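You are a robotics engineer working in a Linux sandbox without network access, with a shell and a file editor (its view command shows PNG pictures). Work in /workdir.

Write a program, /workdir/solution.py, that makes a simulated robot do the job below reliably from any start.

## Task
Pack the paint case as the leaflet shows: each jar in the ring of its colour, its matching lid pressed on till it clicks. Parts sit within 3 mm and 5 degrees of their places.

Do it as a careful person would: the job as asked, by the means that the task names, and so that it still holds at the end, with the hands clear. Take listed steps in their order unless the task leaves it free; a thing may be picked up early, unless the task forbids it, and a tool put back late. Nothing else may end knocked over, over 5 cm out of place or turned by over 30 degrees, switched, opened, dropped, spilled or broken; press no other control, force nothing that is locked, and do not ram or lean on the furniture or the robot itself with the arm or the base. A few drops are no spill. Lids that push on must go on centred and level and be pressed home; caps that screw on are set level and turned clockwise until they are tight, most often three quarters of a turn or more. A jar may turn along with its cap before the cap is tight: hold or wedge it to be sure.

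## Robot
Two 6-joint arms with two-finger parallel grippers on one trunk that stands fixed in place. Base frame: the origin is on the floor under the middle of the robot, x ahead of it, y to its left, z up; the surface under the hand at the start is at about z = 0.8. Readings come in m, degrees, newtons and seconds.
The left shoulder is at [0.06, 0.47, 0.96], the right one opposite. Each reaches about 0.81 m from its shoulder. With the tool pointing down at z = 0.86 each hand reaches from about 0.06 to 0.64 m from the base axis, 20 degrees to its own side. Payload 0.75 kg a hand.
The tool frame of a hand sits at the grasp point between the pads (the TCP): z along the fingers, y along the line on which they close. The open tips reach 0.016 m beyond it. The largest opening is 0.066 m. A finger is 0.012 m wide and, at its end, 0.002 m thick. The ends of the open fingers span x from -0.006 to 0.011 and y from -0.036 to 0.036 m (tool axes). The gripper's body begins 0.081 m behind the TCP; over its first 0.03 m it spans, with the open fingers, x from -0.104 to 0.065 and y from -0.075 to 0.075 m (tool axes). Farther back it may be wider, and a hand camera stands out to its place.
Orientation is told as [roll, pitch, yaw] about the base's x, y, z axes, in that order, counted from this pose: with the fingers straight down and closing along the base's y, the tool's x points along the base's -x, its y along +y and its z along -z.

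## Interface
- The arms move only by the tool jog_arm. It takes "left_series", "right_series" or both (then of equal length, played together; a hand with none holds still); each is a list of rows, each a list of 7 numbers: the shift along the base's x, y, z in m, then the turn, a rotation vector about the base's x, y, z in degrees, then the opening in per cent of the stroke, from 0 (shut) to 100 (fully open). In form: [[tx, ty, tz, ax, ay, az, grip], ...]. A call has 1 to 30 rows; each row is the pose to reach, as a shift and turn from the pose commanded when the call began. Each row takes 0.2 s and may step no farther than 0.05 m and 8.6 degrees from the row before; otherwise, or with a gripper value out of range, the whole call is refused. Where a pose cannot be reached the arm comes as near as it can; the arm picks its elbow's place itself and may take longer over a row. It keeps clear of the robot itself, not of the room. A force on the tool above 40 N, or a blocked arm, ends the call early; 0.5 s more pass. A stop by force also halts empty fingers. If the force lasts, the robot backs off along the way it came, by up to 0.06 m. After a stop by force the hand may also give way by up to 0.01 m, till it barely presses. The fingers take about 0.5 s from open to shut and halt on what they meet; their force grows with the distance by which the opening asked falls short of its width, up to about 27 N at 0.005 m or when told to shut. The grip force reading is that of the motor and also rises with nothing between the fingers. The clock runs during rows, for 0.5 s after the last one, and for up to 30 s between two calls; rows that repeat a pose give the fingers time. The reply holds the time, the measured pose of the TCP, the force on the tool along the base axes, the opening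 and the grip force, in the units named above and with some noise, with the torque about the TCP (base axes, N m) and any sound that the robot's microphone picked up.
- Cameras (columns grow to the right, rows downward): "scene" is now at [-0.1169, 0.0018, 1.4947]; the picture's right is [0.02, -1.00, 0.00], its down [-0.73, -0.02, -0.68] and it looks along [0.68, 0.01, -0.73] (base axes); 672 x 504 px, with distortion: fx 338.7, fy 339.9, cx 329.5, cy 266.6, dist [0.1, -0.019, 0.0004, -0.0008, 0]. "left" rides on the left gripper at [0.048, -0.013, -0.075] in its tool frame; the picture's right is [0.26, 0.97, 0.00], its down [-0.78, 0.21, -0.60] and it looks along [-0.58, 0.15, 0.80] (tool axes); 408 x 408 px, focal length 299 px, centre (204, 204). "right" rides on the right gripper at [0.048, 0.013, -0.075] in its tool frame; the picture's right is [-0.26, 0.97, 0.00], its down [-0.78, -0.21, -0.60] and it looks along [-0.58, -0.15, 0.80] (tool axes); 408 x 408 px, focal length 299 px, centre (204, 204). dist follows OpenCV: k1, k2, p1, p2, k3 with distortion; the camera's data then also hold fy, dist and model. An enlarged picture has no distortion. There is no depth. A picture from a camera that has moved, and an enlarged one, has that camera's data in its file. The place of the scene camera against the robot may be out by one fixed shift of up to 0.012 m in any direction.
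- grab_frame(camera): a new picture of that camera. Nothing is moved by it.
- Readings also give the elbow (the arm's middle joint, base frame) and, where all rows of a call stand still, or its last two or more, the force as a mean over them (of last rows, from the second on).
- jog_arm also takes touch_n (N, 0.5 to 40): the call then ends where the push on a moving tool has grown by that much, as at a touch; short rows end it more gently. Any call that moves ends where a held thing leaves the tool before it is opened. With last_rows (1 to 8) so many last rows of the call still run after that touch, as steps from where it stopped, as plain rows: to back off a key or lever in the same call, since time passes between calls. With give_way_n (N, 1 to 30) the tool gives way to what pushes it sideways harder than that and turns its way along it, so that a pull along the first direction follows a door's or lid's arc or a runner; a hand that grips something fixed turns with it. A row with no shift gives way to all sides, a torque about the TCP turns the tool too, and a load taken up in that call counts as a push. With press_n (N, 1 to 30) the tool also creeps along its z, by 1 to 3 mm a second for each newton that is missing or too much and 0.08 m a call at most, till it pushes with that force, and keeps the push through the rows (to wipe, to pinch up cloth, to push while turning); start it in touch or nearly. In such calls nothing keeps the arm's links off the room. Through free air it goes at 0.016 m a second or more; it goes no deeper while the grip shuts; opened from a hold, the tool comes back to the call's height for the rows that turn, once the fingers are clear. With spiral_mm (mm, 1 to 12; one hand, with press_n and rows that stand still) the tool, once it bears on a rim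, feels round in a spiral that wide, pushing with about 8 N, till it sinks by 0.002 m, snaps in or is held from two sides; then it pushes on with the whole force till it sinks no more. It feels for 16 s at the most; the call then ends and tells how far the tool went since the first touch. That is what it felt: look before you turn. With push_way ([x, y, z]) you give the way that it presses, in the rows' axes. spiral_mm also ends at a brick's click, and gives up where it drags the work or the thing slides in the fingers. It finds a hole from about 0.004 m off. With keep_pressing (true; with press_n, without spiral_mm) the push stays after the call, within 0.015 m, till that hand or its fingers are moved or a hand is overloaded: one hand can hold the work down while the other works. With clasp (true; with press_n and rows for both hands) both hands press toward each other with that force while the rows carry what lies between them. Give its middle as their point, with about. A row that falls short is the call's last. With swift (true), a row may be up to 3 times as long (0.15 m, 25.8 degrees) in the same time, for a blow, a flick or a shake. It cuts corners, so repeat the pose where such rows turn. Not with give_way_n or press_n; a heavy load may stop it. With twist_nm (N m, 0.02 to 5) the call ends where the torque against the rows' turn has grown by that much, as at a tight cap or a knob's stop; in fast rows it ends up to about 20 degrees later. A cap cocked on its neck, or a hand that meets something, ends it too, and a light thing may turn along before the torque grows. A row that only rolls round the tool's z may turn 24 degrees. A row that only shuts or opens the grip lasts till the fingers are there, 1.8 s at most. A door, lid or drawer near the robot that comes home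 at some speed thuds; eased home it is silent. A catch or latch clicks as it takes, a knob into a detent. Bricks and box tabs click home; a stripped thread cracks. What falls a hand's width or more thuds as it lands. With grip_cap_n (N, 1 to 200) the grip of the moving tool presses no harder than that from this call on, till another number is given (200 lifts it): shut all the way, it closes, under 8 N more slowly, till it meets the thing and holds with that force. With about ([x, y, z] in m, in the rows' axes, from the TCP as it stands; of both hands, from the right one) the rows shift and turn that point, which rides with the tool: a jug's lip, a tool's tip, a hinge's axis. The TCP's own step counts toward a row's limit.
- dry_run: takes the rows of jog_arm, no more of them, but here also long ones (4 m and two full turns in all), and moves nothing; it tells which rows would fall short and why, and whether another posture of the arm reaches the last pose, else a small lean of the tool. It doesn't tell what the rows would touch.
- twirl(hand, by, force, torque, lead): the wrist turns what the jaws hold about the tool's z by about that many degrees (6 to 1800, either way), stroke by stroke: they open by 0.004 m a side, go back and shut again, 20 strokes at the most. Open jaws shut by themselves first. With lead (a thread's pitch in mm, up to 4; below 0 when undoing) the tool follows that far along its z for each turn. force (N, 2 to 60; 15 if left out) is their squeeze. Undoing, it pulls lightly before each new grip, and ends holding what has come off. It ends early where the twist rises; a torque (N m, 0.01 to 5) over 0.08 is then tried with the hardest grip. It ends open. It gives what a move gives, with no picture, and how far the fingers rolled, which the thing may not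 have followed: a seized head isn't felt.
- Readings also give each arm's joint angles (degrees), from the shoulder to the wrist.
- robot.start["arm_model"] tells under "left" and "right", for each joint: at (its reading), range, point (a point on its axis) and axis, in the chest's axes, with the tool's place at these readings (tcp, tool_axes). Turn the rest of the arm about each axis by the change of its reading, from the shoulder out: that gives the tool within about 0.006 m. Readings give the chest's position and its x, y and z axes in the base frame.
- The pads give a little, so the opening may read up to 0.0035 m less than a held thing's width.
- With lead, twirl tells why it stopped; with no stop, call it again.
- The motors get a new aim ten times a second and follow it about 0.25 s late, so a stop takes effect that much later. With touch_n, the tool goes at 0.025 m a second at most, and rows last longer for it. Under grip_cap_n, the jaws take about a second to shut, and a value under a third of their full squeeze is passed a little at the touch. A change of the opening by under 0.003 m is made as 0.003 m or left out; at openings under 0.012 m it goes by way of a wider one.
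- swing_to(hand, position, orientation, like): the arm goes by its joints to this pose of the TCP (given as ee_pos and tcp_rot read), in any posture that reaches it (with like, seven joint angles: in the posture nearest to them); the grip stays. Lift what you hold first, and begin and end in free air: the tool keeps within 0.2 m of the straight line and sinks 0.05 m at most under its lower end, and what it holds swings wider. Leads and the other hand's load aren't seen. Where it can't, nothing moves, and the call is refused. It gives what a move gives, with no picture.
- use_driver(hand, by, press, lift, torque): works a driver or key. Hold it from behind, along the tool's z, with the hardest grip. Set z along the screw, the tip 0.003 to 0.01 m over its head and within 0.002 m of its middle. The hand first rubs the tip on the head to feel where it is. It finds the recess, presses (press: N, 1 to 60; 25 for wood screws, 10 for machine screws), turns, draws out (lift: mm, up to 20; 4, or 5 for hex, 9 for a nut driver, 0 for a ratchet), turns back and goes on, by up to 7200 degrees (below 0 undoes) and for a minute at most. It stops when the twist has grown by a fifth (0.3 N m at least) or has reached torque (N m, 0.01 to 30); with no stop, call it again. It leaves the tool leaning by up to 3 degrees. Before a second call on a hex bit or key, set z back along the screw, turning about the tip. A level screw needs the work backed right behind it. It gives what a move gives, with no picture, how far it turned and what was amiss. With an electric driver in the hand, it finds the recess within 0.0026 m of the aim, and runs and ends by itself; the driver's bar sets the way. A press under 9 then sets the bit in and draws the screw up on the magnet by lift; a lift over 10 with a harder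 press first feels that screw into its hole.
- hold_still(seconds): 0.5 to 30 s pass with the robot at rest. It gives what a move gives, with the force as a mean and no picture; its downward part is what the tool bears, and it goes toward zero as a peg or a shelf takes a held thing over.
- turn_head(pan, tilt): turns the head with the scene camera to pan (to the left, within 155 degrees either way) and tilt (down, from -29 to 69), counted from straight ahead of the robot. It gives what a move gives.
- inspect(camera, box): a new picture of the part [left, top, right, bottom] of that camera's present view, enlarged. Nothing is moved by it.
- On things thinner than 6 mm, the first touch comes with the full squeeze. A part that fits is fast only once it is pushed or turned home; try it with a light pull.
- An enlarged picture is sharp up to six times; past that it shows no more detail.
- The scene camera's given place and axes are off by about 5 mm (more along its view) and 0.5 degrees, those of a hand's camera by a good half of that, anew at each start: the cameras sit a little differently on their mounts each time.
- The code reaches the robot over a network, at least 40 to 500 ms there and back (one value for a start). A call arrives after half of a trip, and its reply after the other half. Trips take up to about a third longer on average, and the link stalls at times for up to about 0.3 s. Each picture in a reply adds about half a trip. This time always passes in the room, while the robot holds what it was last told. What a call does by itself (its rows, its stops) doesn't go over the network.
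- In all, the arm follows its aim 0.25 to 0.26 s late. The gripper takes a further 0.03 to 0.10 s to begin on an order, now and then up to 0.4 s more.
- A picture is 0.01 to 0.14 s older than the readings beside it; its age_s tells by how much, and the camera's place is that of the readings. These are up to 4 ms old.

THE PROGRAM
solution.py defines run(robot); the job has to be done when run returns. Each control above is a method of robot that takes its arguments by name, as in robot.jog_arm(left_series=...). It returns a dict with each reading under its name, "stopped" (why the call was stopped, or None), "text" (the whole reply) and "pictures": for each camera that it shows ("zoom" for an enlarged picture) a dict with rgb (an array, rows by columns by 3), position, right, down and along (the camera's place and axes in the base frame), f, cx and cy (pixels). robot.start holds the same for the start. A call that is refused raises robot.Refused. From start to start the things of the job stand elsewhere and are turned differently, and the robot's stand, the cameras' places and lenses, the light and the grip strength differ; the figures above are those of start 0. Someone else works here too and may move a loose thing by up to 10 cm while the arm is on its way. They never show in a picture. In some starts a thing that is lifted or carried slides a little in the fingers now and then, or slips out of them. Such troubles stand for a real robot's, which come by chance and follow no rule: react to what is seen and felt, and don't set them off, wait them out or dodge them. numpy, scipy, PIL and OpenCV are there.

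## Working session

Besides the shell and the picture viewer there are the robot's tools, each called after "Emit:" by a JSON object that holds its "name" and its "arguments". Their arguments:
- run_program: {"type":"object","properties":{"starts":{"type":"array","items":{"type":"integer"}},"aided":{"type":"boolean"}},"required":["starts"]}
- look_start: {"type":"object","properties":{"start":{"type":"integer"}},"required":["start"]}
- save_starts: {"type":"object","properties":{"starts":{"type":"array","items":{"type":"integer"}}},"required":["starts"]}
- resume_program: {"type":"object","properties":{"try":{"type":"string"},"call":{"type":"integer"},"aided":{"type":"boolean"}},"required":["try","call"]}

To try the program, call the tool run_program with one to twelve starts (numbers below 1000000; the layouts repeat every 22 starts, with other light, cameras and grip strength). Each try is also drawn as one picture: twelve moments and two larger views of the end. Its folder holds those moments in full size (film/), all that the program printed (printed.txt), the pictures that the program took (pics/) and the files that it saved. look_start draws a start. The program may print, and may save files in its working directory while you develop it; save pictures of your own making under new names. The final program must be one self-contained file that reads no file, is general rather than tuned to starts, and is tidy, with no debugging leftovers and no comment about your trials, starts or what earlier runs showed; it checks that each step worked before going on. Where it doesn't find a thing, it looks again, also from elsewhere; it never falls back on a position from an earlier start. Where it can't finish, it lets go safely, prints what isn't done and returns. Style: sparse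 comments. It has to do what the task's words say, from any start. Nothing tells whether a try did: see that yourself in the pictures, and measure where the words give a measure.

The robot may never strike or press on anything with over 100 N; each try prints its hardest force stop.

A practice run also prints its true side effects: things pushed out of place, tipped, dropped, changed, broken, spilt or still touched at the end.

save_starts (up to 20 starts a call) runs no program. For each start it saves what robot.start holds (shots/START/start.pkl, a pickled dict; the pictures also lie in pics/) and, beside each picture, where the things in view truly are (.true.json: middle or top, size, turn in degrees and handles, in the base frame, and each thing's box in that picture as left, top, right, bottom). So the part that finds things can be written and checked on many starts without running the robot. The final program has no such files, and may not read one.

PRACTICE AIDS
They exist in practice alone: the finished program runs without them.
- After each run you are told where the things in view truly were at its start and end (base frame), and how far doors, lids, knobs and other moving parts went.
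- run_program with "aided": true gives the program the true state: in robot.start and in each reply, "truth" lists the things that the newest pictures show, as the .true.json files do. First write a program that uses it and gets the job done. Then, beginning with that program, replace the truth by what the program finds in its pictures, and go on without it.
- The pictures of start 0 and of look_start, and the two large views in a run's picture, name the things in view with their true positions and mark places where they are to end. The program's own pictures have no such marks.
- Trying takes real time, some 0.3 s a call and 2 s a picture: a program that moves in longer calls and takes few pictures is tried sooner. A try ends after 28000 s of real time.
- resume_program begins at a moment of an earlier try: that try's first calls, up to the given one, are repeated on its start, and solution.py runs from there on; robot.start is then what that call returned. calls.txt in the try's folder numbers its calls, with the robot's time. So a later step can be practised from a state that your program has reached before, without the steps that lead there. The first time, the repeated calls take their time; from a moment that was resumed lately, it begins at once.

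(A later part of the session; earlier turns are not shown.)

Emit:
{"name": "run_program", "arguments": {"starts": [2005,2013,2014,2015,2016,2017,2018,2019,2020,2021], "aided": true}}

```text
start 2005: the program ran to its end; ended at 1082 s after 724 calls; force stops 0; side effects: none; picture: runs/040_start2005/film.png
truly, at the start (base frame, m): beech paint case middle [0.478, 0.053, 0.817], turned -88.0 degrees; white pigment jar middle [0.478, 0.424, 0.831], turned -141.0 degrees; yellow pigment jar middle [0.613, 0.362, 0.818], turned 93.0 degrees; red pigment jar middle [0.547, 0.54, 0.831], turned -70.0 degrees; green pigment jar middle [0.54, 0.29, 0.831], turned -90.0 degrees; blue pigment jar middle [0.473, 0.525, 0.831], turned -102.0 degrees; black pigment jar middle [0.613, 0.45, 0.818], turned -87.0 degrees; pale divider middle [0.494, -0.233, 0.828], turned -85.0 degrees; dark divider middle [0.544, -0.229, 0.828], turned -85.0 degrees; teal stone muller middle [0.526, -0.356, 0.844], turned -85.0 degrees; brown binder bottle middle [0.431, -0.158, 0.851], turned -37.0 degrees; white mixing cup middle [0.356, -0.365, 0.832], turned -43.0 degrees; pink brush soap middle [0.35, -0.271, 0.834], turned -83.0 degrees; white jar lid middle [0.384, 0.501, 0.814], turned 24.0 degrees; yellow jar lid middle [0.373, 0.373, 0.814], turned -93.0 degrees; red jar lid middle [0.441, 0.303, 0.814], turned -110.0 degrees
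truly, at the end (base frame, m): beech paint case middle [0.478, 0.053, 0.817], turned -88.0 degrees; white pigment jar middle [0.505, 0.175, 0.832], turned 172.0 degrees; yellow pigment jar middle [0.507, 0.117, 0.832], turned 126.0 degrees; red pigment jar middle [0.51, 0.059, 0.832], turned -126.0 degrees; green pigment jar middle [0.442, 0.172, 0.832], turned -117.0 degrees; blue pigment jar middle [0.443, 0.115, 0.832], turned -149.0 degrees; black pigment jar middle [0.446, 0.056, 0.832], turned -9.0 degrees; pale divider middle [0.481, -0.04, 0.829], turned -88.0 degrees; dark divider middle [0.481, -0.04, 0.829], turned -178.0 degrees; teal stone muller middle [0.515, -0.008, 0.845], turned -32.0 degrees; brown binder bottle middle [0.517, -0.07, 0.852], turned -35.0 degrees; white mixing cup middle [0.445, -0.011, 0.837], turned -141.0 degrees; pink brush soap middle [0.448, -0.072, 0.838], turned 2.0 degrees; white jar lid middle [0.505, 0.175, 0.852], turned -24.0 degrees; yellow jar lid middle [0.507, 0.117, 0.852], turned -147.0 degrees; red jar lid middle [0.51, 0.059, 0.852], turned -168.0 degrees
The case is packed.
END calls 724 t=1510 clock=1082 283820

start 2013: the program ran to its end; ended at 954 s after 672 calls; force stops 0; side effects: none; picture: runs/040_start2013/film.png
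truly, at the start (base frame, m): beech paint case middle [0.444, 0.008, 0.817], turned -91.0 degrees; white pigment jar middle [0.457, 0.381, 0.831], turned -3.0 degrees; yellow pigment jar middle [0.562, 0.304, 0.831], turned -155.0 degrees; red pigment jar middle [0.607, 0.428, 0.818], turned 74.0 degrees; green pigment jar middle [0.571, 0.24, 0.831], turned 162.0 degrees; blue pigment jar middle [0.513, 0.459, 0.831], turned -127.0 degrees; black pigment jar middle [0.54, 0.384, 0.831], turned -90.0 degrees; pale divider middle [0.502, -0.265, 0.828], turned -87.0 degrees; dark divider middle [0.552, -0.262, 0.828], turned -87.0 degrees; teal stone muller middle [0.502, -0.383, 0.844], turned 104.0 degrees; brown binder bottle middle [0.441, -0.212, 0.851], turned -76.0 degrees; white mixing cup middle [0.404, -0.486, 0.822], turned 176.0 degrees; pink brush soap middle [0.388, -0.285, 0.837], turned -115.0 degrees; white jar lid middle [0.406, 0.503, 0.812], turned 35.0 degrees; yellow jar lid middle [0.36, 0.284, 0.812], turned 47.0 degrees; red jar lid middle [0.47, 0.24, 0.814], turned -90.0 degrees
truly, at the end (base frame, m): beech paint case middle [0.444, 0.008, 0.817], turned -91.0 degrees; white pigment jar middle [0.477, 0.128, 0.832], turned -40.0 degrees; yellow pigment jar middle [0.476, 0.07, 0.832], turned -175.0 degrees; red pigment jar middle [0.475, 0.012, 0.832], turned 56.0 degrees; green pigment jar middle [0.413, 0.129, 0.832], turned 142.0 degrees; blue pigment jar middle [0.412, 0.07, 0.832], turned -176.0 degrees; black pigment jar middle [0.412, 0.012, 0.832], turned -130.0 degrees; pale divider middle [0.443, -0.085, 0.829], turned -91.0 degrees; dark divider middle [0.443, -0.085, 0.829], turned 179.0 degrees; teal stone muller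 middle [0.478, -0.054, 0.845], turned 134.0 degrees; brown binder bottle middle [0.478, -0.116, 0.852], turned -67.0 degrees; white mixing cup middle [0.409, -0.055, 0.837], turned -117.0 degrees; pink brush soap middle [0.407, -0.117, 0.838], turned 179.0 degrees; white jar lid middle [0.477, 0.128, 0.852], turned -95.0 degrees; yellow jar lid middle [0.476, 0.07, 0.852], turned -131.0 degrees; red jar lid middle [0.475, 0.012, 0.852], turned -127.0 degrees
The case is packed.
END calls 672 t=1385 clock=954 313232

start 2014: the program ran to its end; ended at 934 s after 579 calls; force stops 0; side effects: none; picture: runs/040_start2014/film.png
truly, at the start (base frame, m): beech paint case middle [0.396, -0.039, 0.817], turned -78.0 degrees; white pigment jar middle [0.375, 0.339, 0.831], turned -91.0 degrees; yellow pigment jar middle [0.444, 0.266, 0.831], turned -91.0 degrees; red pigment jar middle [0.455, 0.441, 0.831], turned 172.0 degrees; green pigment jar middle [0.46, 0.178, 0.831], turned 133.0 degrees; blue pigment jar middle [0.362, 0.431, 0.831], turned 67.0 degrees; black pigment jar middle [0.445, 0.338, 0.831], turned -91.0 degrees; pale divider middle [0.414, -0.326, 0.828], turned -88.0 degrees; dark divider middle [0.464, -0.324, 0.828], turned -88.0 degrees; teal stone muller middle [0.393, -0.48, 0.844], turned -33.0 degrees; brown binder bottle middle [0.333, -0.278, 0.851], turned -88.0 degrees; white mixing cup middle [0.316, -0.481, 0.836], turned 114.0 degrees; pink brush soap middle [0.312, -0.388, 0.837], turned 177.0 degrees; white jar lid middle [0.307, 0.413, 0.814], turned -91.0 degrees; yellow jar lid middle [0.265, 0.286, 0.812], turned -13.0 degrees; red jar lid middle [0.353, 0.213, 0.814], turned 16.0 degrees
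truly, at the end (base frame, m): beech paint case middle [0.396, -0.039, 0.817], turned -78.0 degrees; white pigment jar middle [0.402, 0.086, 0.832], turned -120.0 degrees; yellow pigment jar middle [0.414, 0.029, 0.832], turned -119.0 degrees; red pigment jar middle [0.426, -0.028, 0.832], turned 165.0 degrees; green pigment jar middle [0.339, 0.072, 0.832], turned 115.0 degrees; blue pigment jar middle [0.351, 0.016, 0.832], turned 8.0 degrees; black pigment jar middle [0.363, -0.041, 0.832], turned -89.0 degrees; pale divider middle [0.415, -0.13, 0.829], turned -78.0 degrees; dark divider middle [0.415, -0.13, 0.829], turned -168.0 degrees; teal stone muller middle [0.442, -0.092, 0.845], turned -31.0 degrees; brown binder bottle middle [0.455, -0.152, 0.852], turned -86.0 degrees; white mixing cup middle [0.374, -0.107, 0.837], turned 176.0 degrees; pink brush soap middle [0.386, -0.168, 0.838], turned -77.0 degrees; white jar lid middle [0.402, 0.086, 0.852], turned -128.0 degrees; yellow jar lid middle [0.414, 0.029, 0.852], turned 123.0 degrees; red jar lid middle [0.426, -0.028, 0.852], turned -48.0 degrees
The case is packed.
END calls 579 t=1276 clock=934 277152

start 2015: the program ran to its end; ended at 1133 s after 715 calls; force stops 0; side effects: none; picture: runs/040_start2015/film.png
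truly, at the start (base frame, m): beech paint case middle [0.456, -0.047, 0.817], turned -88.0 degrees; white pigment jar middle [0.466, 0.356, 0.831], turned -112.0 degrees; yellow pigment jar middle [0.618, 0.301, 0.818], turned -86.0 degrees; red pigment jar middle [0.537, 0.437, 0.831], turned 33.0 degrees; green pigment jar middle [0.606, 0.198, 0.818], turned -92.0 degrees; blue pigment jar middle [0.462, 0.434, 0.831], turned -2.0 degrees; black pigment jar middle [0.531, 0.351, 0.831], turned -79.0 degrees; pale divider middle [0.5, -0.325, 0.828], turned -90.0 degrees; dark divider middle [0.55, -0.325, 0.828], turned -90.0 degrees; teal stone muller middle [0.533, -0.5, 0.841], turned -141.0 degrees; brown binder bottle middle [0.398, -0.348, 0.851], turned -134.0 degrees; white mixing cup middle [0.351, -0.464, 0.832], turned -126.0 degrees; pink brush soap middle [0.351, -0.279, 0.834], turned 103.0 degrees; white jar lid middle [0.391, 0.449, 0.813], turned 133.0 degrees; yellow jar lid middle [0.39, 0.28, 0.814], turned -173.0 degrees; red jar lid middle [0.47, 0.19, 0.814], turned -90.0 degrees
truly, at the end (base frame, m): beech paint case middle [0.456, -0.047, 0.817], turned -88.0 degrees; white pigment jar middle [0.483, 0.074, 0.832], turned -147.0 degrees; yellow pigment jar middle [0.485, 0.016, 0.832], turned -8.0 degrees; red pigment jar middle [0.487, -0.042, 0.832], turned -56.0 degrees; green pigment jar middle [0.42, 0.071, 0.832], turned -127.0 degrees; blue pigment jar middle [0.422, 0.014, 0.832], turned -57.0 degrees; black pigment jar middle [0.424, -0.044, 0.832], turned -147.0 degrees; pale divider middle [0.46, -0.141, 0.829], turned -88.0 degrees; dark divider middle [0.46, -0.141, 0.829], turned -178.0 degrees; teal stone muller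 middle [0.493, -0.107, 0.845], turned -17.0 degrees; brown binder bottle middle [0.496, -0.17, 0.852], turned -111.0 degrees; white mixing cup middle [0.423, -0.11, 0.837], turned -34.0 degrees; pink brush soap middle [0.426, -0.172, 0.838], turned -178.0 degrees; white jar lid middle [0.483, 0.074, 0.852], turned 5.0 degrees; yellow jar lid middle [0.485, 0.016, 0.852], turned 119.0 degrees; red jar lid middle [0.487, -0.042, 0.852], turned -150.0 degrees
The case is packed.
END calls 715 t=1608 clock=1133 295316

start 2016: the program ran to its end; ended at 964 s after 628 calls; force stops 0; side effects: none; picture: runs/040_start2016/film.png
truly, at the start (base frame, m): beech paint case middle [0.369, -0.138, 0.817], turned -92.0 degrees; white pigment jar middle [0.398, 0.234, 0.831], turned -95.0 degrees; yellow pigment jar middle [0.461, 0.157, 0.831], turned -95.0 degrees; red pigment jar middle [0.475, 0.316, 0.831], turned 171.0 degrees; green pigment jar middle [0.459, 0.068, 0.831], turned -144.0 degrees; blue pigment jar middle [0.404, 0.306, 0.831], turned -95.0 degrees; black pigment jar middle [0.461, 0.255, 0.831], turned -77.0 degrees; pale divider middle [0.407, -0.434, 0.828], turned -93.0 degrees; dark divider middle [0.457, -0.436, 0.828], turned -93.0 degrees; teal stone muller middle [0.458, -0.58, 0.844], turned -145.0 degrees; brown binder bottle middle [0.349, -0.398, 0.851], turned 61.0 degrees; white mixing cup middle [0.384, -0.541, 0.836], turned 59.0 degrees; pink brush soap middle [0.295, -0.498, 0.837], turned 152.0 degrees; white jar lid middle [0.334, 0.312, 0.814], turned -95.0 degrees; yellow jar lid middle [0.322, 0.169, 0.814], turned -95.0 degrees; red jar lid middle [0.39, 0.104, 0.814], turned -98.0 degrees
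truly, at the end (base frame, m): beech paint case middle [0.369, -0.138, 0.817], turned -92.0 degrees; white pigment jar middle [0.404, -0.019, 0.832], turned -119.0 degrees; yellow pigment jar middle [0.403, -0.077, 0.832], turned -104.0 degrees; red pigment jar middle [0.4, -0.135, 0.832], turned 99.0 degrees; green pigment jar middle [0.34, -0.017, 0.832], turned -165.0 degrees; blue pigment jar middle [0.339, -0.075, 0.832], turned -116.0 degrees; black pigment jar middle [0.336, -0.133, 0.832], turned -145.0 degrees; pale divider middle [0.366, -0.231, 0.829], turned -92.0 degrees; dark divider middle [0.365, -0.231, 0.829], turned 178.0 degrees; teal stone muller middle [0.4, -0.201, 0.845], turned -97.0 degrees; brown binder bottle middle [0.399, -0.264, 0.852], turned 80.0 degrees; white mixing cup middle [0.332, -0.199, 0.837], turned 133.0 degrees; pink brush soap middle [0.33, -0.261, 0.838], turned -92.0 degrees; white jar lid middle [0.404, -0.019, 0.852], turned -27.0 degrees; yellow jar lid middle [0.403, -0.077, 0.852], turned -6.0 degrees; red jar lid middle [0.4, -0.135, 0.852], turned -121.0 degrees
the blue jar is caught on the way down
The case is packed.
END calls 628 t=1339 clock=964 270500

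start 2017: the program ran to its end; ended at 1468 s after 850 calls; force stops 0; side effects: none; picture: runs/040_start2017/film.png
truly, at the start (base frame, m): beech paint case middle [0.53, 0.06, 0.817], turned -90.0 degrees; white pigment jar middle [0.52, 0.434, 0.831], turned -90.0 degrees; yellow pigment jar middle [0.59, 0.362, 0.831], turned -90.0 degrees; red pigment jar middle [0.611, 0.52, 0.831], turned 60.0 degrees; green pigment jar middle [0.59, 0.29, 0.831], turned -90.0 degrees; blue pigment jar middle [0.503, 0.527, 0.831], turned 89.0 degrees; black pigment jar middle [0.572, 0.421, 0.831], turned -79.0 degrees; pale divider middle [0.555, -0.224, 0.828], turned -89.0 degrees; dark divider middle [0.605, -0.223, 0.828], turned -89.0 degrees; teal stone muller middle [0.536, -0.402, 0.84], turned -6.0 degrees; brown binder bottle middle [0.44, -0.14, 0.851], turned 10.0 degrees; white mixing cup middle [0.458, -0.373, 0.836], turned 89.0 degrees; pink brush soap middle [0.452, -0.253, 0.837], turned 118.0 degrees; white jar lid middle [0.45, 0.506, 0.814], turned -90.0 degrees; yellow jar lid middle [0.422, 0.36, 0.814], turned 57.0 degrees; red jar lid middle [0.521, 0.26, 0.814], turned 1.0 degrees
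truly, at the end (base frame, m): beech paint case middle [0.53, 0.06, 0.817], turned -90.0 degrees; white pigment jar middle [0.562, 0.181, 0.832], turned -120.0 degrees; yellow pigment jar middle [0.561, 0.122, 0.832], turned -102.0 degrees; red pigment jar middle [0.562, 0.065, 0.832], turned 9.0 degrees; green pigment jar middle [0.498, 0.181, 0.832], turned -120.0 degrees; blue pigment jar middle [0.497, 0.122, 0.832], turned 38.0 degrees; black pigment jar middle [0.498, 0.064, 0.832], turned -120.0 degrees; pale divider middle [0.53, -0.034, 0.829], turned -90.0 degrees; dark divider middle [0.53, -0.033, 0.829], turned 180.0 degrees; teal stone muller middle [0.563, -0.002, 0.845], turned 115.0 degrees; brown binder bottle middle [0.567, -0.064, 0.852], turned 45.0 degrees; white mixing cup middle [0.495, -0.002, 0.837], turned 99.0 degrees; pink brush soap middle [0.494, -0.065, 0.838], turned 180.0 degrees; white jar lid middle [0.562, 0.181, 0.852], turned -44.0 degrees; yellow jar lid middle [0.561, 0.122, 0.852], turned 107.0 degrees; red jar lid middle [0.562, 0.065, 0.852], turned 8.0 degrees
the right arm was stopped: stopped in row 10 (right hand): the held thing left the tool; the commanded pose is
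The case is packed.
END calls 850 t=2016 clock=1468 279356

start 2018: the program ran to its end; ended at 1020 s after 680 calls; force stops 0; side effects: none; picture: runs/040_start2018/film.png
truly, at the start (base frame, m): beech paint case middle [0.342, -0.077, 0.817], turned -91.0 degrees; white pigment jar middle [0.387, 0.311, 0.831], turned 149.0 degrees; yellow pigment jar middle [0.46, 0.231, 0.831], turned -79.0 degrees; red pigment jar middle [0.504, 0.384, 0.827], turned -49.0 degrees; green pigment jar middle [0.43, 0.149, 0.831], turned -94.0 degrees; blue pigment jar middle [0.39, 0.388, 0.831], turned 52.0 degrees; black pigment jar middle [0.44, 0.293, 0.831], turned -94.0 degrees; pale divider middle [0.4, -0.375, 0.828], turned -90.0 degrees; dark divider middle [0.45, -0.375, 0.828], turned -90.0 degrees; teal stone muller middle [0.462, -0.493, 0.844], turned 55.0 degrees; brown binder bottle middle [0.383, -0.52, 0.851], turned -82.0 degrees; white mixing cup middle [0.249, -0.337, 0.832], turned -70.0 degrees; pink brush soap middle [0.268, -0.456, 0.837], turned -24.0 degrees; white jar lid middle [0.268, 0.373, 0.813], turned -10.0 degrees; yellow jar lid middle [0.277, 0.245, 0.814], turned -105.0 degrees; red jar lid middle [0.36, 0.154, 0.814], turned -94.0 degrees
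truly, at the end (base frame, m): beech paint case middle [0.342, -0.077, 0.817], turned -91.0 degrees; white pigment jar middle [0.376, 0.043, 0.832], turned 128.0 degrees; yellow pigment jar middle [0.376, -0.016, 0.832], turned -101.0 degrees; red pigment jar middle [0.374, -0.073, 0.832], turned -64.0 degrees; green pigment jar middle [0.312, 0.045, 0.832], turned -117.0 degrees; blue pigment jar middle [0.311, -0.013, 0.832], turned 14.0 degrees; black pigment jar middle [0.31, -0.072, 0.832], turned -115.0 degrees; pale divider middle [0.34, -0.169, 0.829], turned -91.0 degrees; dark divider middle [0.34, -0.17, 0.829], turned 179.0 degrees; teal stone muller middle [0.375, -0.139, 0.845], turned 103.0 degrees; brown binder bottle middle [0.375, -0.202, 0.852], turned -34.0 degrees; white mixing cup middle [0.305, -0.138, 0.837], turned -21.0 degrees; pink brush soap middle [0.304, -0.2, 0.838], turned 89.0 degrees; white jar lid middle [0.376, 0.043, 0.852], turned 11.0 degrees; yellow jar lid middle [0.376, -0.016, 0.852], turned -36.0 degrees; red jar lid middle [0.374, -0.073, 0.852], turned -15.0 degrees
the soap has to be taken in another way
the soap has to be taken in another way
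the red jar does not go in
The case is packed.
END calls 680 t=1454 clock=1020 269932

start 2019: the program ran to its end; ended at 1065 s after 690 calls; force stops 0; side effects: none; picture: runs/040_start2019/film.png
truly, at the start (base frame, m): beech paint case middle [0.407, 0.055, 0.817], turned -89.0 degrees; white pigment jar middle [0.369, 0.458, 0.831], turned 115.0 degrees; yellow pigment jar middle [0.441, 0.368, 0.831], turned -93.0 degrees; red pigment jar middle [0.456, 0.531, 0.831], turned -179.0 degrees; green pigment jar middle [0.504, 0.272, 0.818], turned -95.0 degrees; blue pigment jar middle [0.387, 0.531, 0.831], turned -166.0 degrees; black pigment jar middle [0.429, 0.434, 0.831], turned 58.0 degrees; pale divider middle [0.408, -0.227, 0.828], turned -97.0 degrees; dark divider middle [0.457, -0.233, 0.828], turned -97.0 degrees; teal stone muller middle [0.436, -0.391, 0.844], turned 6.0 degrees; brown binder bottle middle [0.369, -0.154, 0.851], turned 113.0 degrees; white mixing cup middle [0.331, -0.361, 0.836], turned -36.0 degrees; pink brush soap middle [0.343, -0.26, 0.837], turned 115.0 degrees; white jar lid middle [0.289, 0.519, 0.814], turned -35.0 degrees; yellow jar lid middle [0.262, 0.37, 0.813], turned 131.0 degrees; red jar lid middle [0.381, 0.27, 0.814], turned -15.0 degrees
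truly, at the end (base frame, m): beech paint case middle [0.407, 0.055, 0.817], turned -89.0 degrees; white pigment jar middle [0.436, 0.176, 0.832], turned 74.0 degrees; yellow pigment jar middle [0.437, 0.118, 0.832], turned 144.0 degrees; red pigment jar middle [0.438, 0.06, 0.832], turned 121.0 degrees; green pigment jar middle [0.372, 0.174, 0.832], turned 155.0 degrees; blue pigment jar middle [0.374, 0.117, 0.832], turned 136.0 degrees; black pigment jar middle [0.375, 0.059, 0.832], turned 18.0 degrees; pale divider middle [0.408, -0.039, 0.829], turned -89.0 degrees; dark divider middle [0.408, -0.039, 0.829], turned -179.0 degrees; teal stone muller middle [0.442, -0.006, 0.845], turned 77.0 degrees; brown binder bottle middle [0.444, -0.069, 0.852], turned 114.0 degrees; white mixing cup middle [0.374, -0.007, 0.837], turned 5.0 degrees; pink brush soap middle [0.374, -0.07, 0.838], turned -179.0 degrees; white jar lid middle [0.436, 0.176, 0.852], turned -94.0 degrees; yellow jar lid middle [0.437, 0.118, 0.852], turned 172.0 degrees; red jar lid middle [0.438, 0.06, 0.852], turned -36.0 degrees
the yellow jar is not where it was
The case is packed.
END calls 690 t=1507 clock=1065 303448

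start 2020: the program ran to its end; ended at 867 s after 597 calls; force stops 0; side effects: none; picture: runs/040_start2020/film.png
truly, at the start (base frame, m): beech paint case middle [0.378, -0.008, 0.817], turned -81.0 degrees; white pigment jar middle [0.37, 0.384, 0.831], turned -90.0 degrees; yellow pigment jar middle [0.44, 0.312, 0.831], turned -90.0 degrees; red pigment jar middle [0.44, 0.456, 0.831], turned -90.0 degrees; green pigment jar middle [0.455, 0.238, 0.831], turned 154.0 degrees; blue pigment jar middle [0.37, 0.456, 0.831], turned -90.0 degrees; black pigment jar middle [0.457, 0.375, 0.831], turned -173.0 degrees; pale divider middle [0.417, -0.297, 0.828], turned -94.0 degrees; dark divider middle [0.466, -0.3, 0.828], turned -94.0 degrees; teal stone muller middle [0.388, -0.425, 0.844], turned -80.0 degrees; brown binder bottle middle [0.363, -0.226, 0.851], turned -18.0 degrees; white mixing cup middle [0.293, -0.376, 0.836], turned -167.0 degrees; pink brush soap middle [0.27, -0.299, 0.834], turned 169.0 degrees; white jar lid middle [0.308, 0.463, 0.814], turned -125.0 degrees; yellow jar lid middle [0.256, 0.312, 0.811], turned 157.0 degrees; red jar lid middle [0.378, 0.2, 0.814], turned -97.0 degrees
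truly, at the end (base frame, m): beech paint case middle [0.378, -0.008, 0.817], turned -81.0 degrees; white pigment jar middle [0.39, 0.116, 0.832], turned -121.0 degrees; yellow pigment jar middle [0.399, 0.059, 0.832], turned -143.0 degrees; red pigment jar middle [0.408, 0.001, 0.832], turned -171.0 degrees; green pigment jar middle [0.327, 0.106, 0.832], turned 135.0 degrees; blue pigment jar middle [0.336, 0.048, 0.832], turned -141.0 degrees; black pigment jar middle [0.345, -0.009, 0.832], turned 147.0 degrees; pale divider middle [0.393, -0.101, 0.829], turned -81.0 degrees; dark divider middle [0.392, -0.101, 0.829], turned -171.0 degrees; teal stone muller middle [0.422, -0.065, 0.845], turned -31.0 degrees; brown binder bottle middle [0.433, -0.126, 0.852], turned -19.0 degrees; white mixing cup middle [0.354, -0.075, 0.837], turned -108.0 degrees; pink brush soap middle [0.363, -0.136, 0.838], turned -81.0 degrees; white jar lid middle [0.39, 0.116, 0.852], turned -175.0 degrees; yellow jar lid middle [0.399, 0.059, 0.852], turned -161.0 degrees; red jar lid middle [0.408, 0.001, 0.852], turned -63.0 degrees
the yellow lid has to be taken in another way
The case is packed.
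END calls 597 t=1208 clock=867 272188

start 2021: the program ran to its end; ended at 1443 s after 731 calls; force stops 0; side effects: none; picture: runs/040_start2021/film.png
truly, at the start (base frame, m): beech paint case middle [0.533, -0.095, 0.817], turned -89.0 degrees; white pigment jar middle [0.47, 0.284, 0.831], turned -90.0 degrees; yellow pigment jar middle [0.54, 0.212, 0.831], turned -90.0 degrees; red pigment jar middle [0.557, 0.379, 0.831], turned -116.0 degrees; green pigment jar middle [0.546, 0.108, 0.831], turned 119.0 degrees; blue pigment jar middle [0.47, 0.356, 0.831], turned -90.0 degrees; black pigment jar middle [0.611, 0.322, 0.818], turned 94.0 degrees; pale divider middle [0.506, -0.376, 0.828], turned -84.0 degrees; dark divider middle [0.556, -0.37, 0.828], turned -84.0 degrees; teal stone muller middle [0.511, -0.488, 0.844], turned -118.0 degrees; brown binder bottle middle [0.408, -0.317, 0.851], turned -26.0 degrees; white mixing cup middle [0.423, -0.528, 0.836], turned -102.0 degrees; pink brush soap middle [0.415, -0.407, 0.837], turned 21.0 degrees; white jar lid middle [0.397, 0.378, 0.814], turned -85.0 degrees; yellow jar lid middle [0.363, 0.201, 0.813], turned -73.0 degrees; red jar lid middle [0.47, 0.14, 0.814], turned -90.0 degrees
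truly, at the end (base frame, m): beech paint case middle [0.534, -0.096, 0.817], turned -89.0 degrees; white pigment jar middle [0.564, 0.025, 0.832], turned -148.0 degrees; yellow pigment jar middle [0.564, -0.033, 0.832], turned -148.0 degrees; red pigment jar middle [0.565, -0.092, 0.832], turned -144.0 degrees; green pigment jar middle [0.5, 0.024, 0.832], turned 99.0 degrees; blue pigment jar middle [0.5, -0.034, 0.832], turned -90.0 degrees; black pigment jar middle [0.501, -0.092, 0.832], turned 92.0 degrees; pale divider middle [0.535, -0.189, 0.829], turned -90.0 degrees; dark divider middle [0.534, -0.189, 0.829], turned -179.0 degrees; teal stone muller middle [0.569, -0.158, 0.845], turned -87.0 degrees; brown binder bottle middle [0.57, -0.219, 0.852], turned -15.0 degrees; white mixing cup middle [0.499, -0.158, 0.837], turned -141.0 degrees; pink brush soap middle [0.499, -0.22, 0.838], turned 91.0 degrees; white jar lid middle [0.564, 0.025, 0.852], turned -2.0 degrees; yellow jar lid middle [0.564, -0.033, 0.852], turned 50.0 degrees; red jar lid middle [0.565, -0.092, 0.852], turned -119.0 degrees
the yellow jar is caught on the way down
The case is packed.
END calls 731 t=1871 clock=1443 259456
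```

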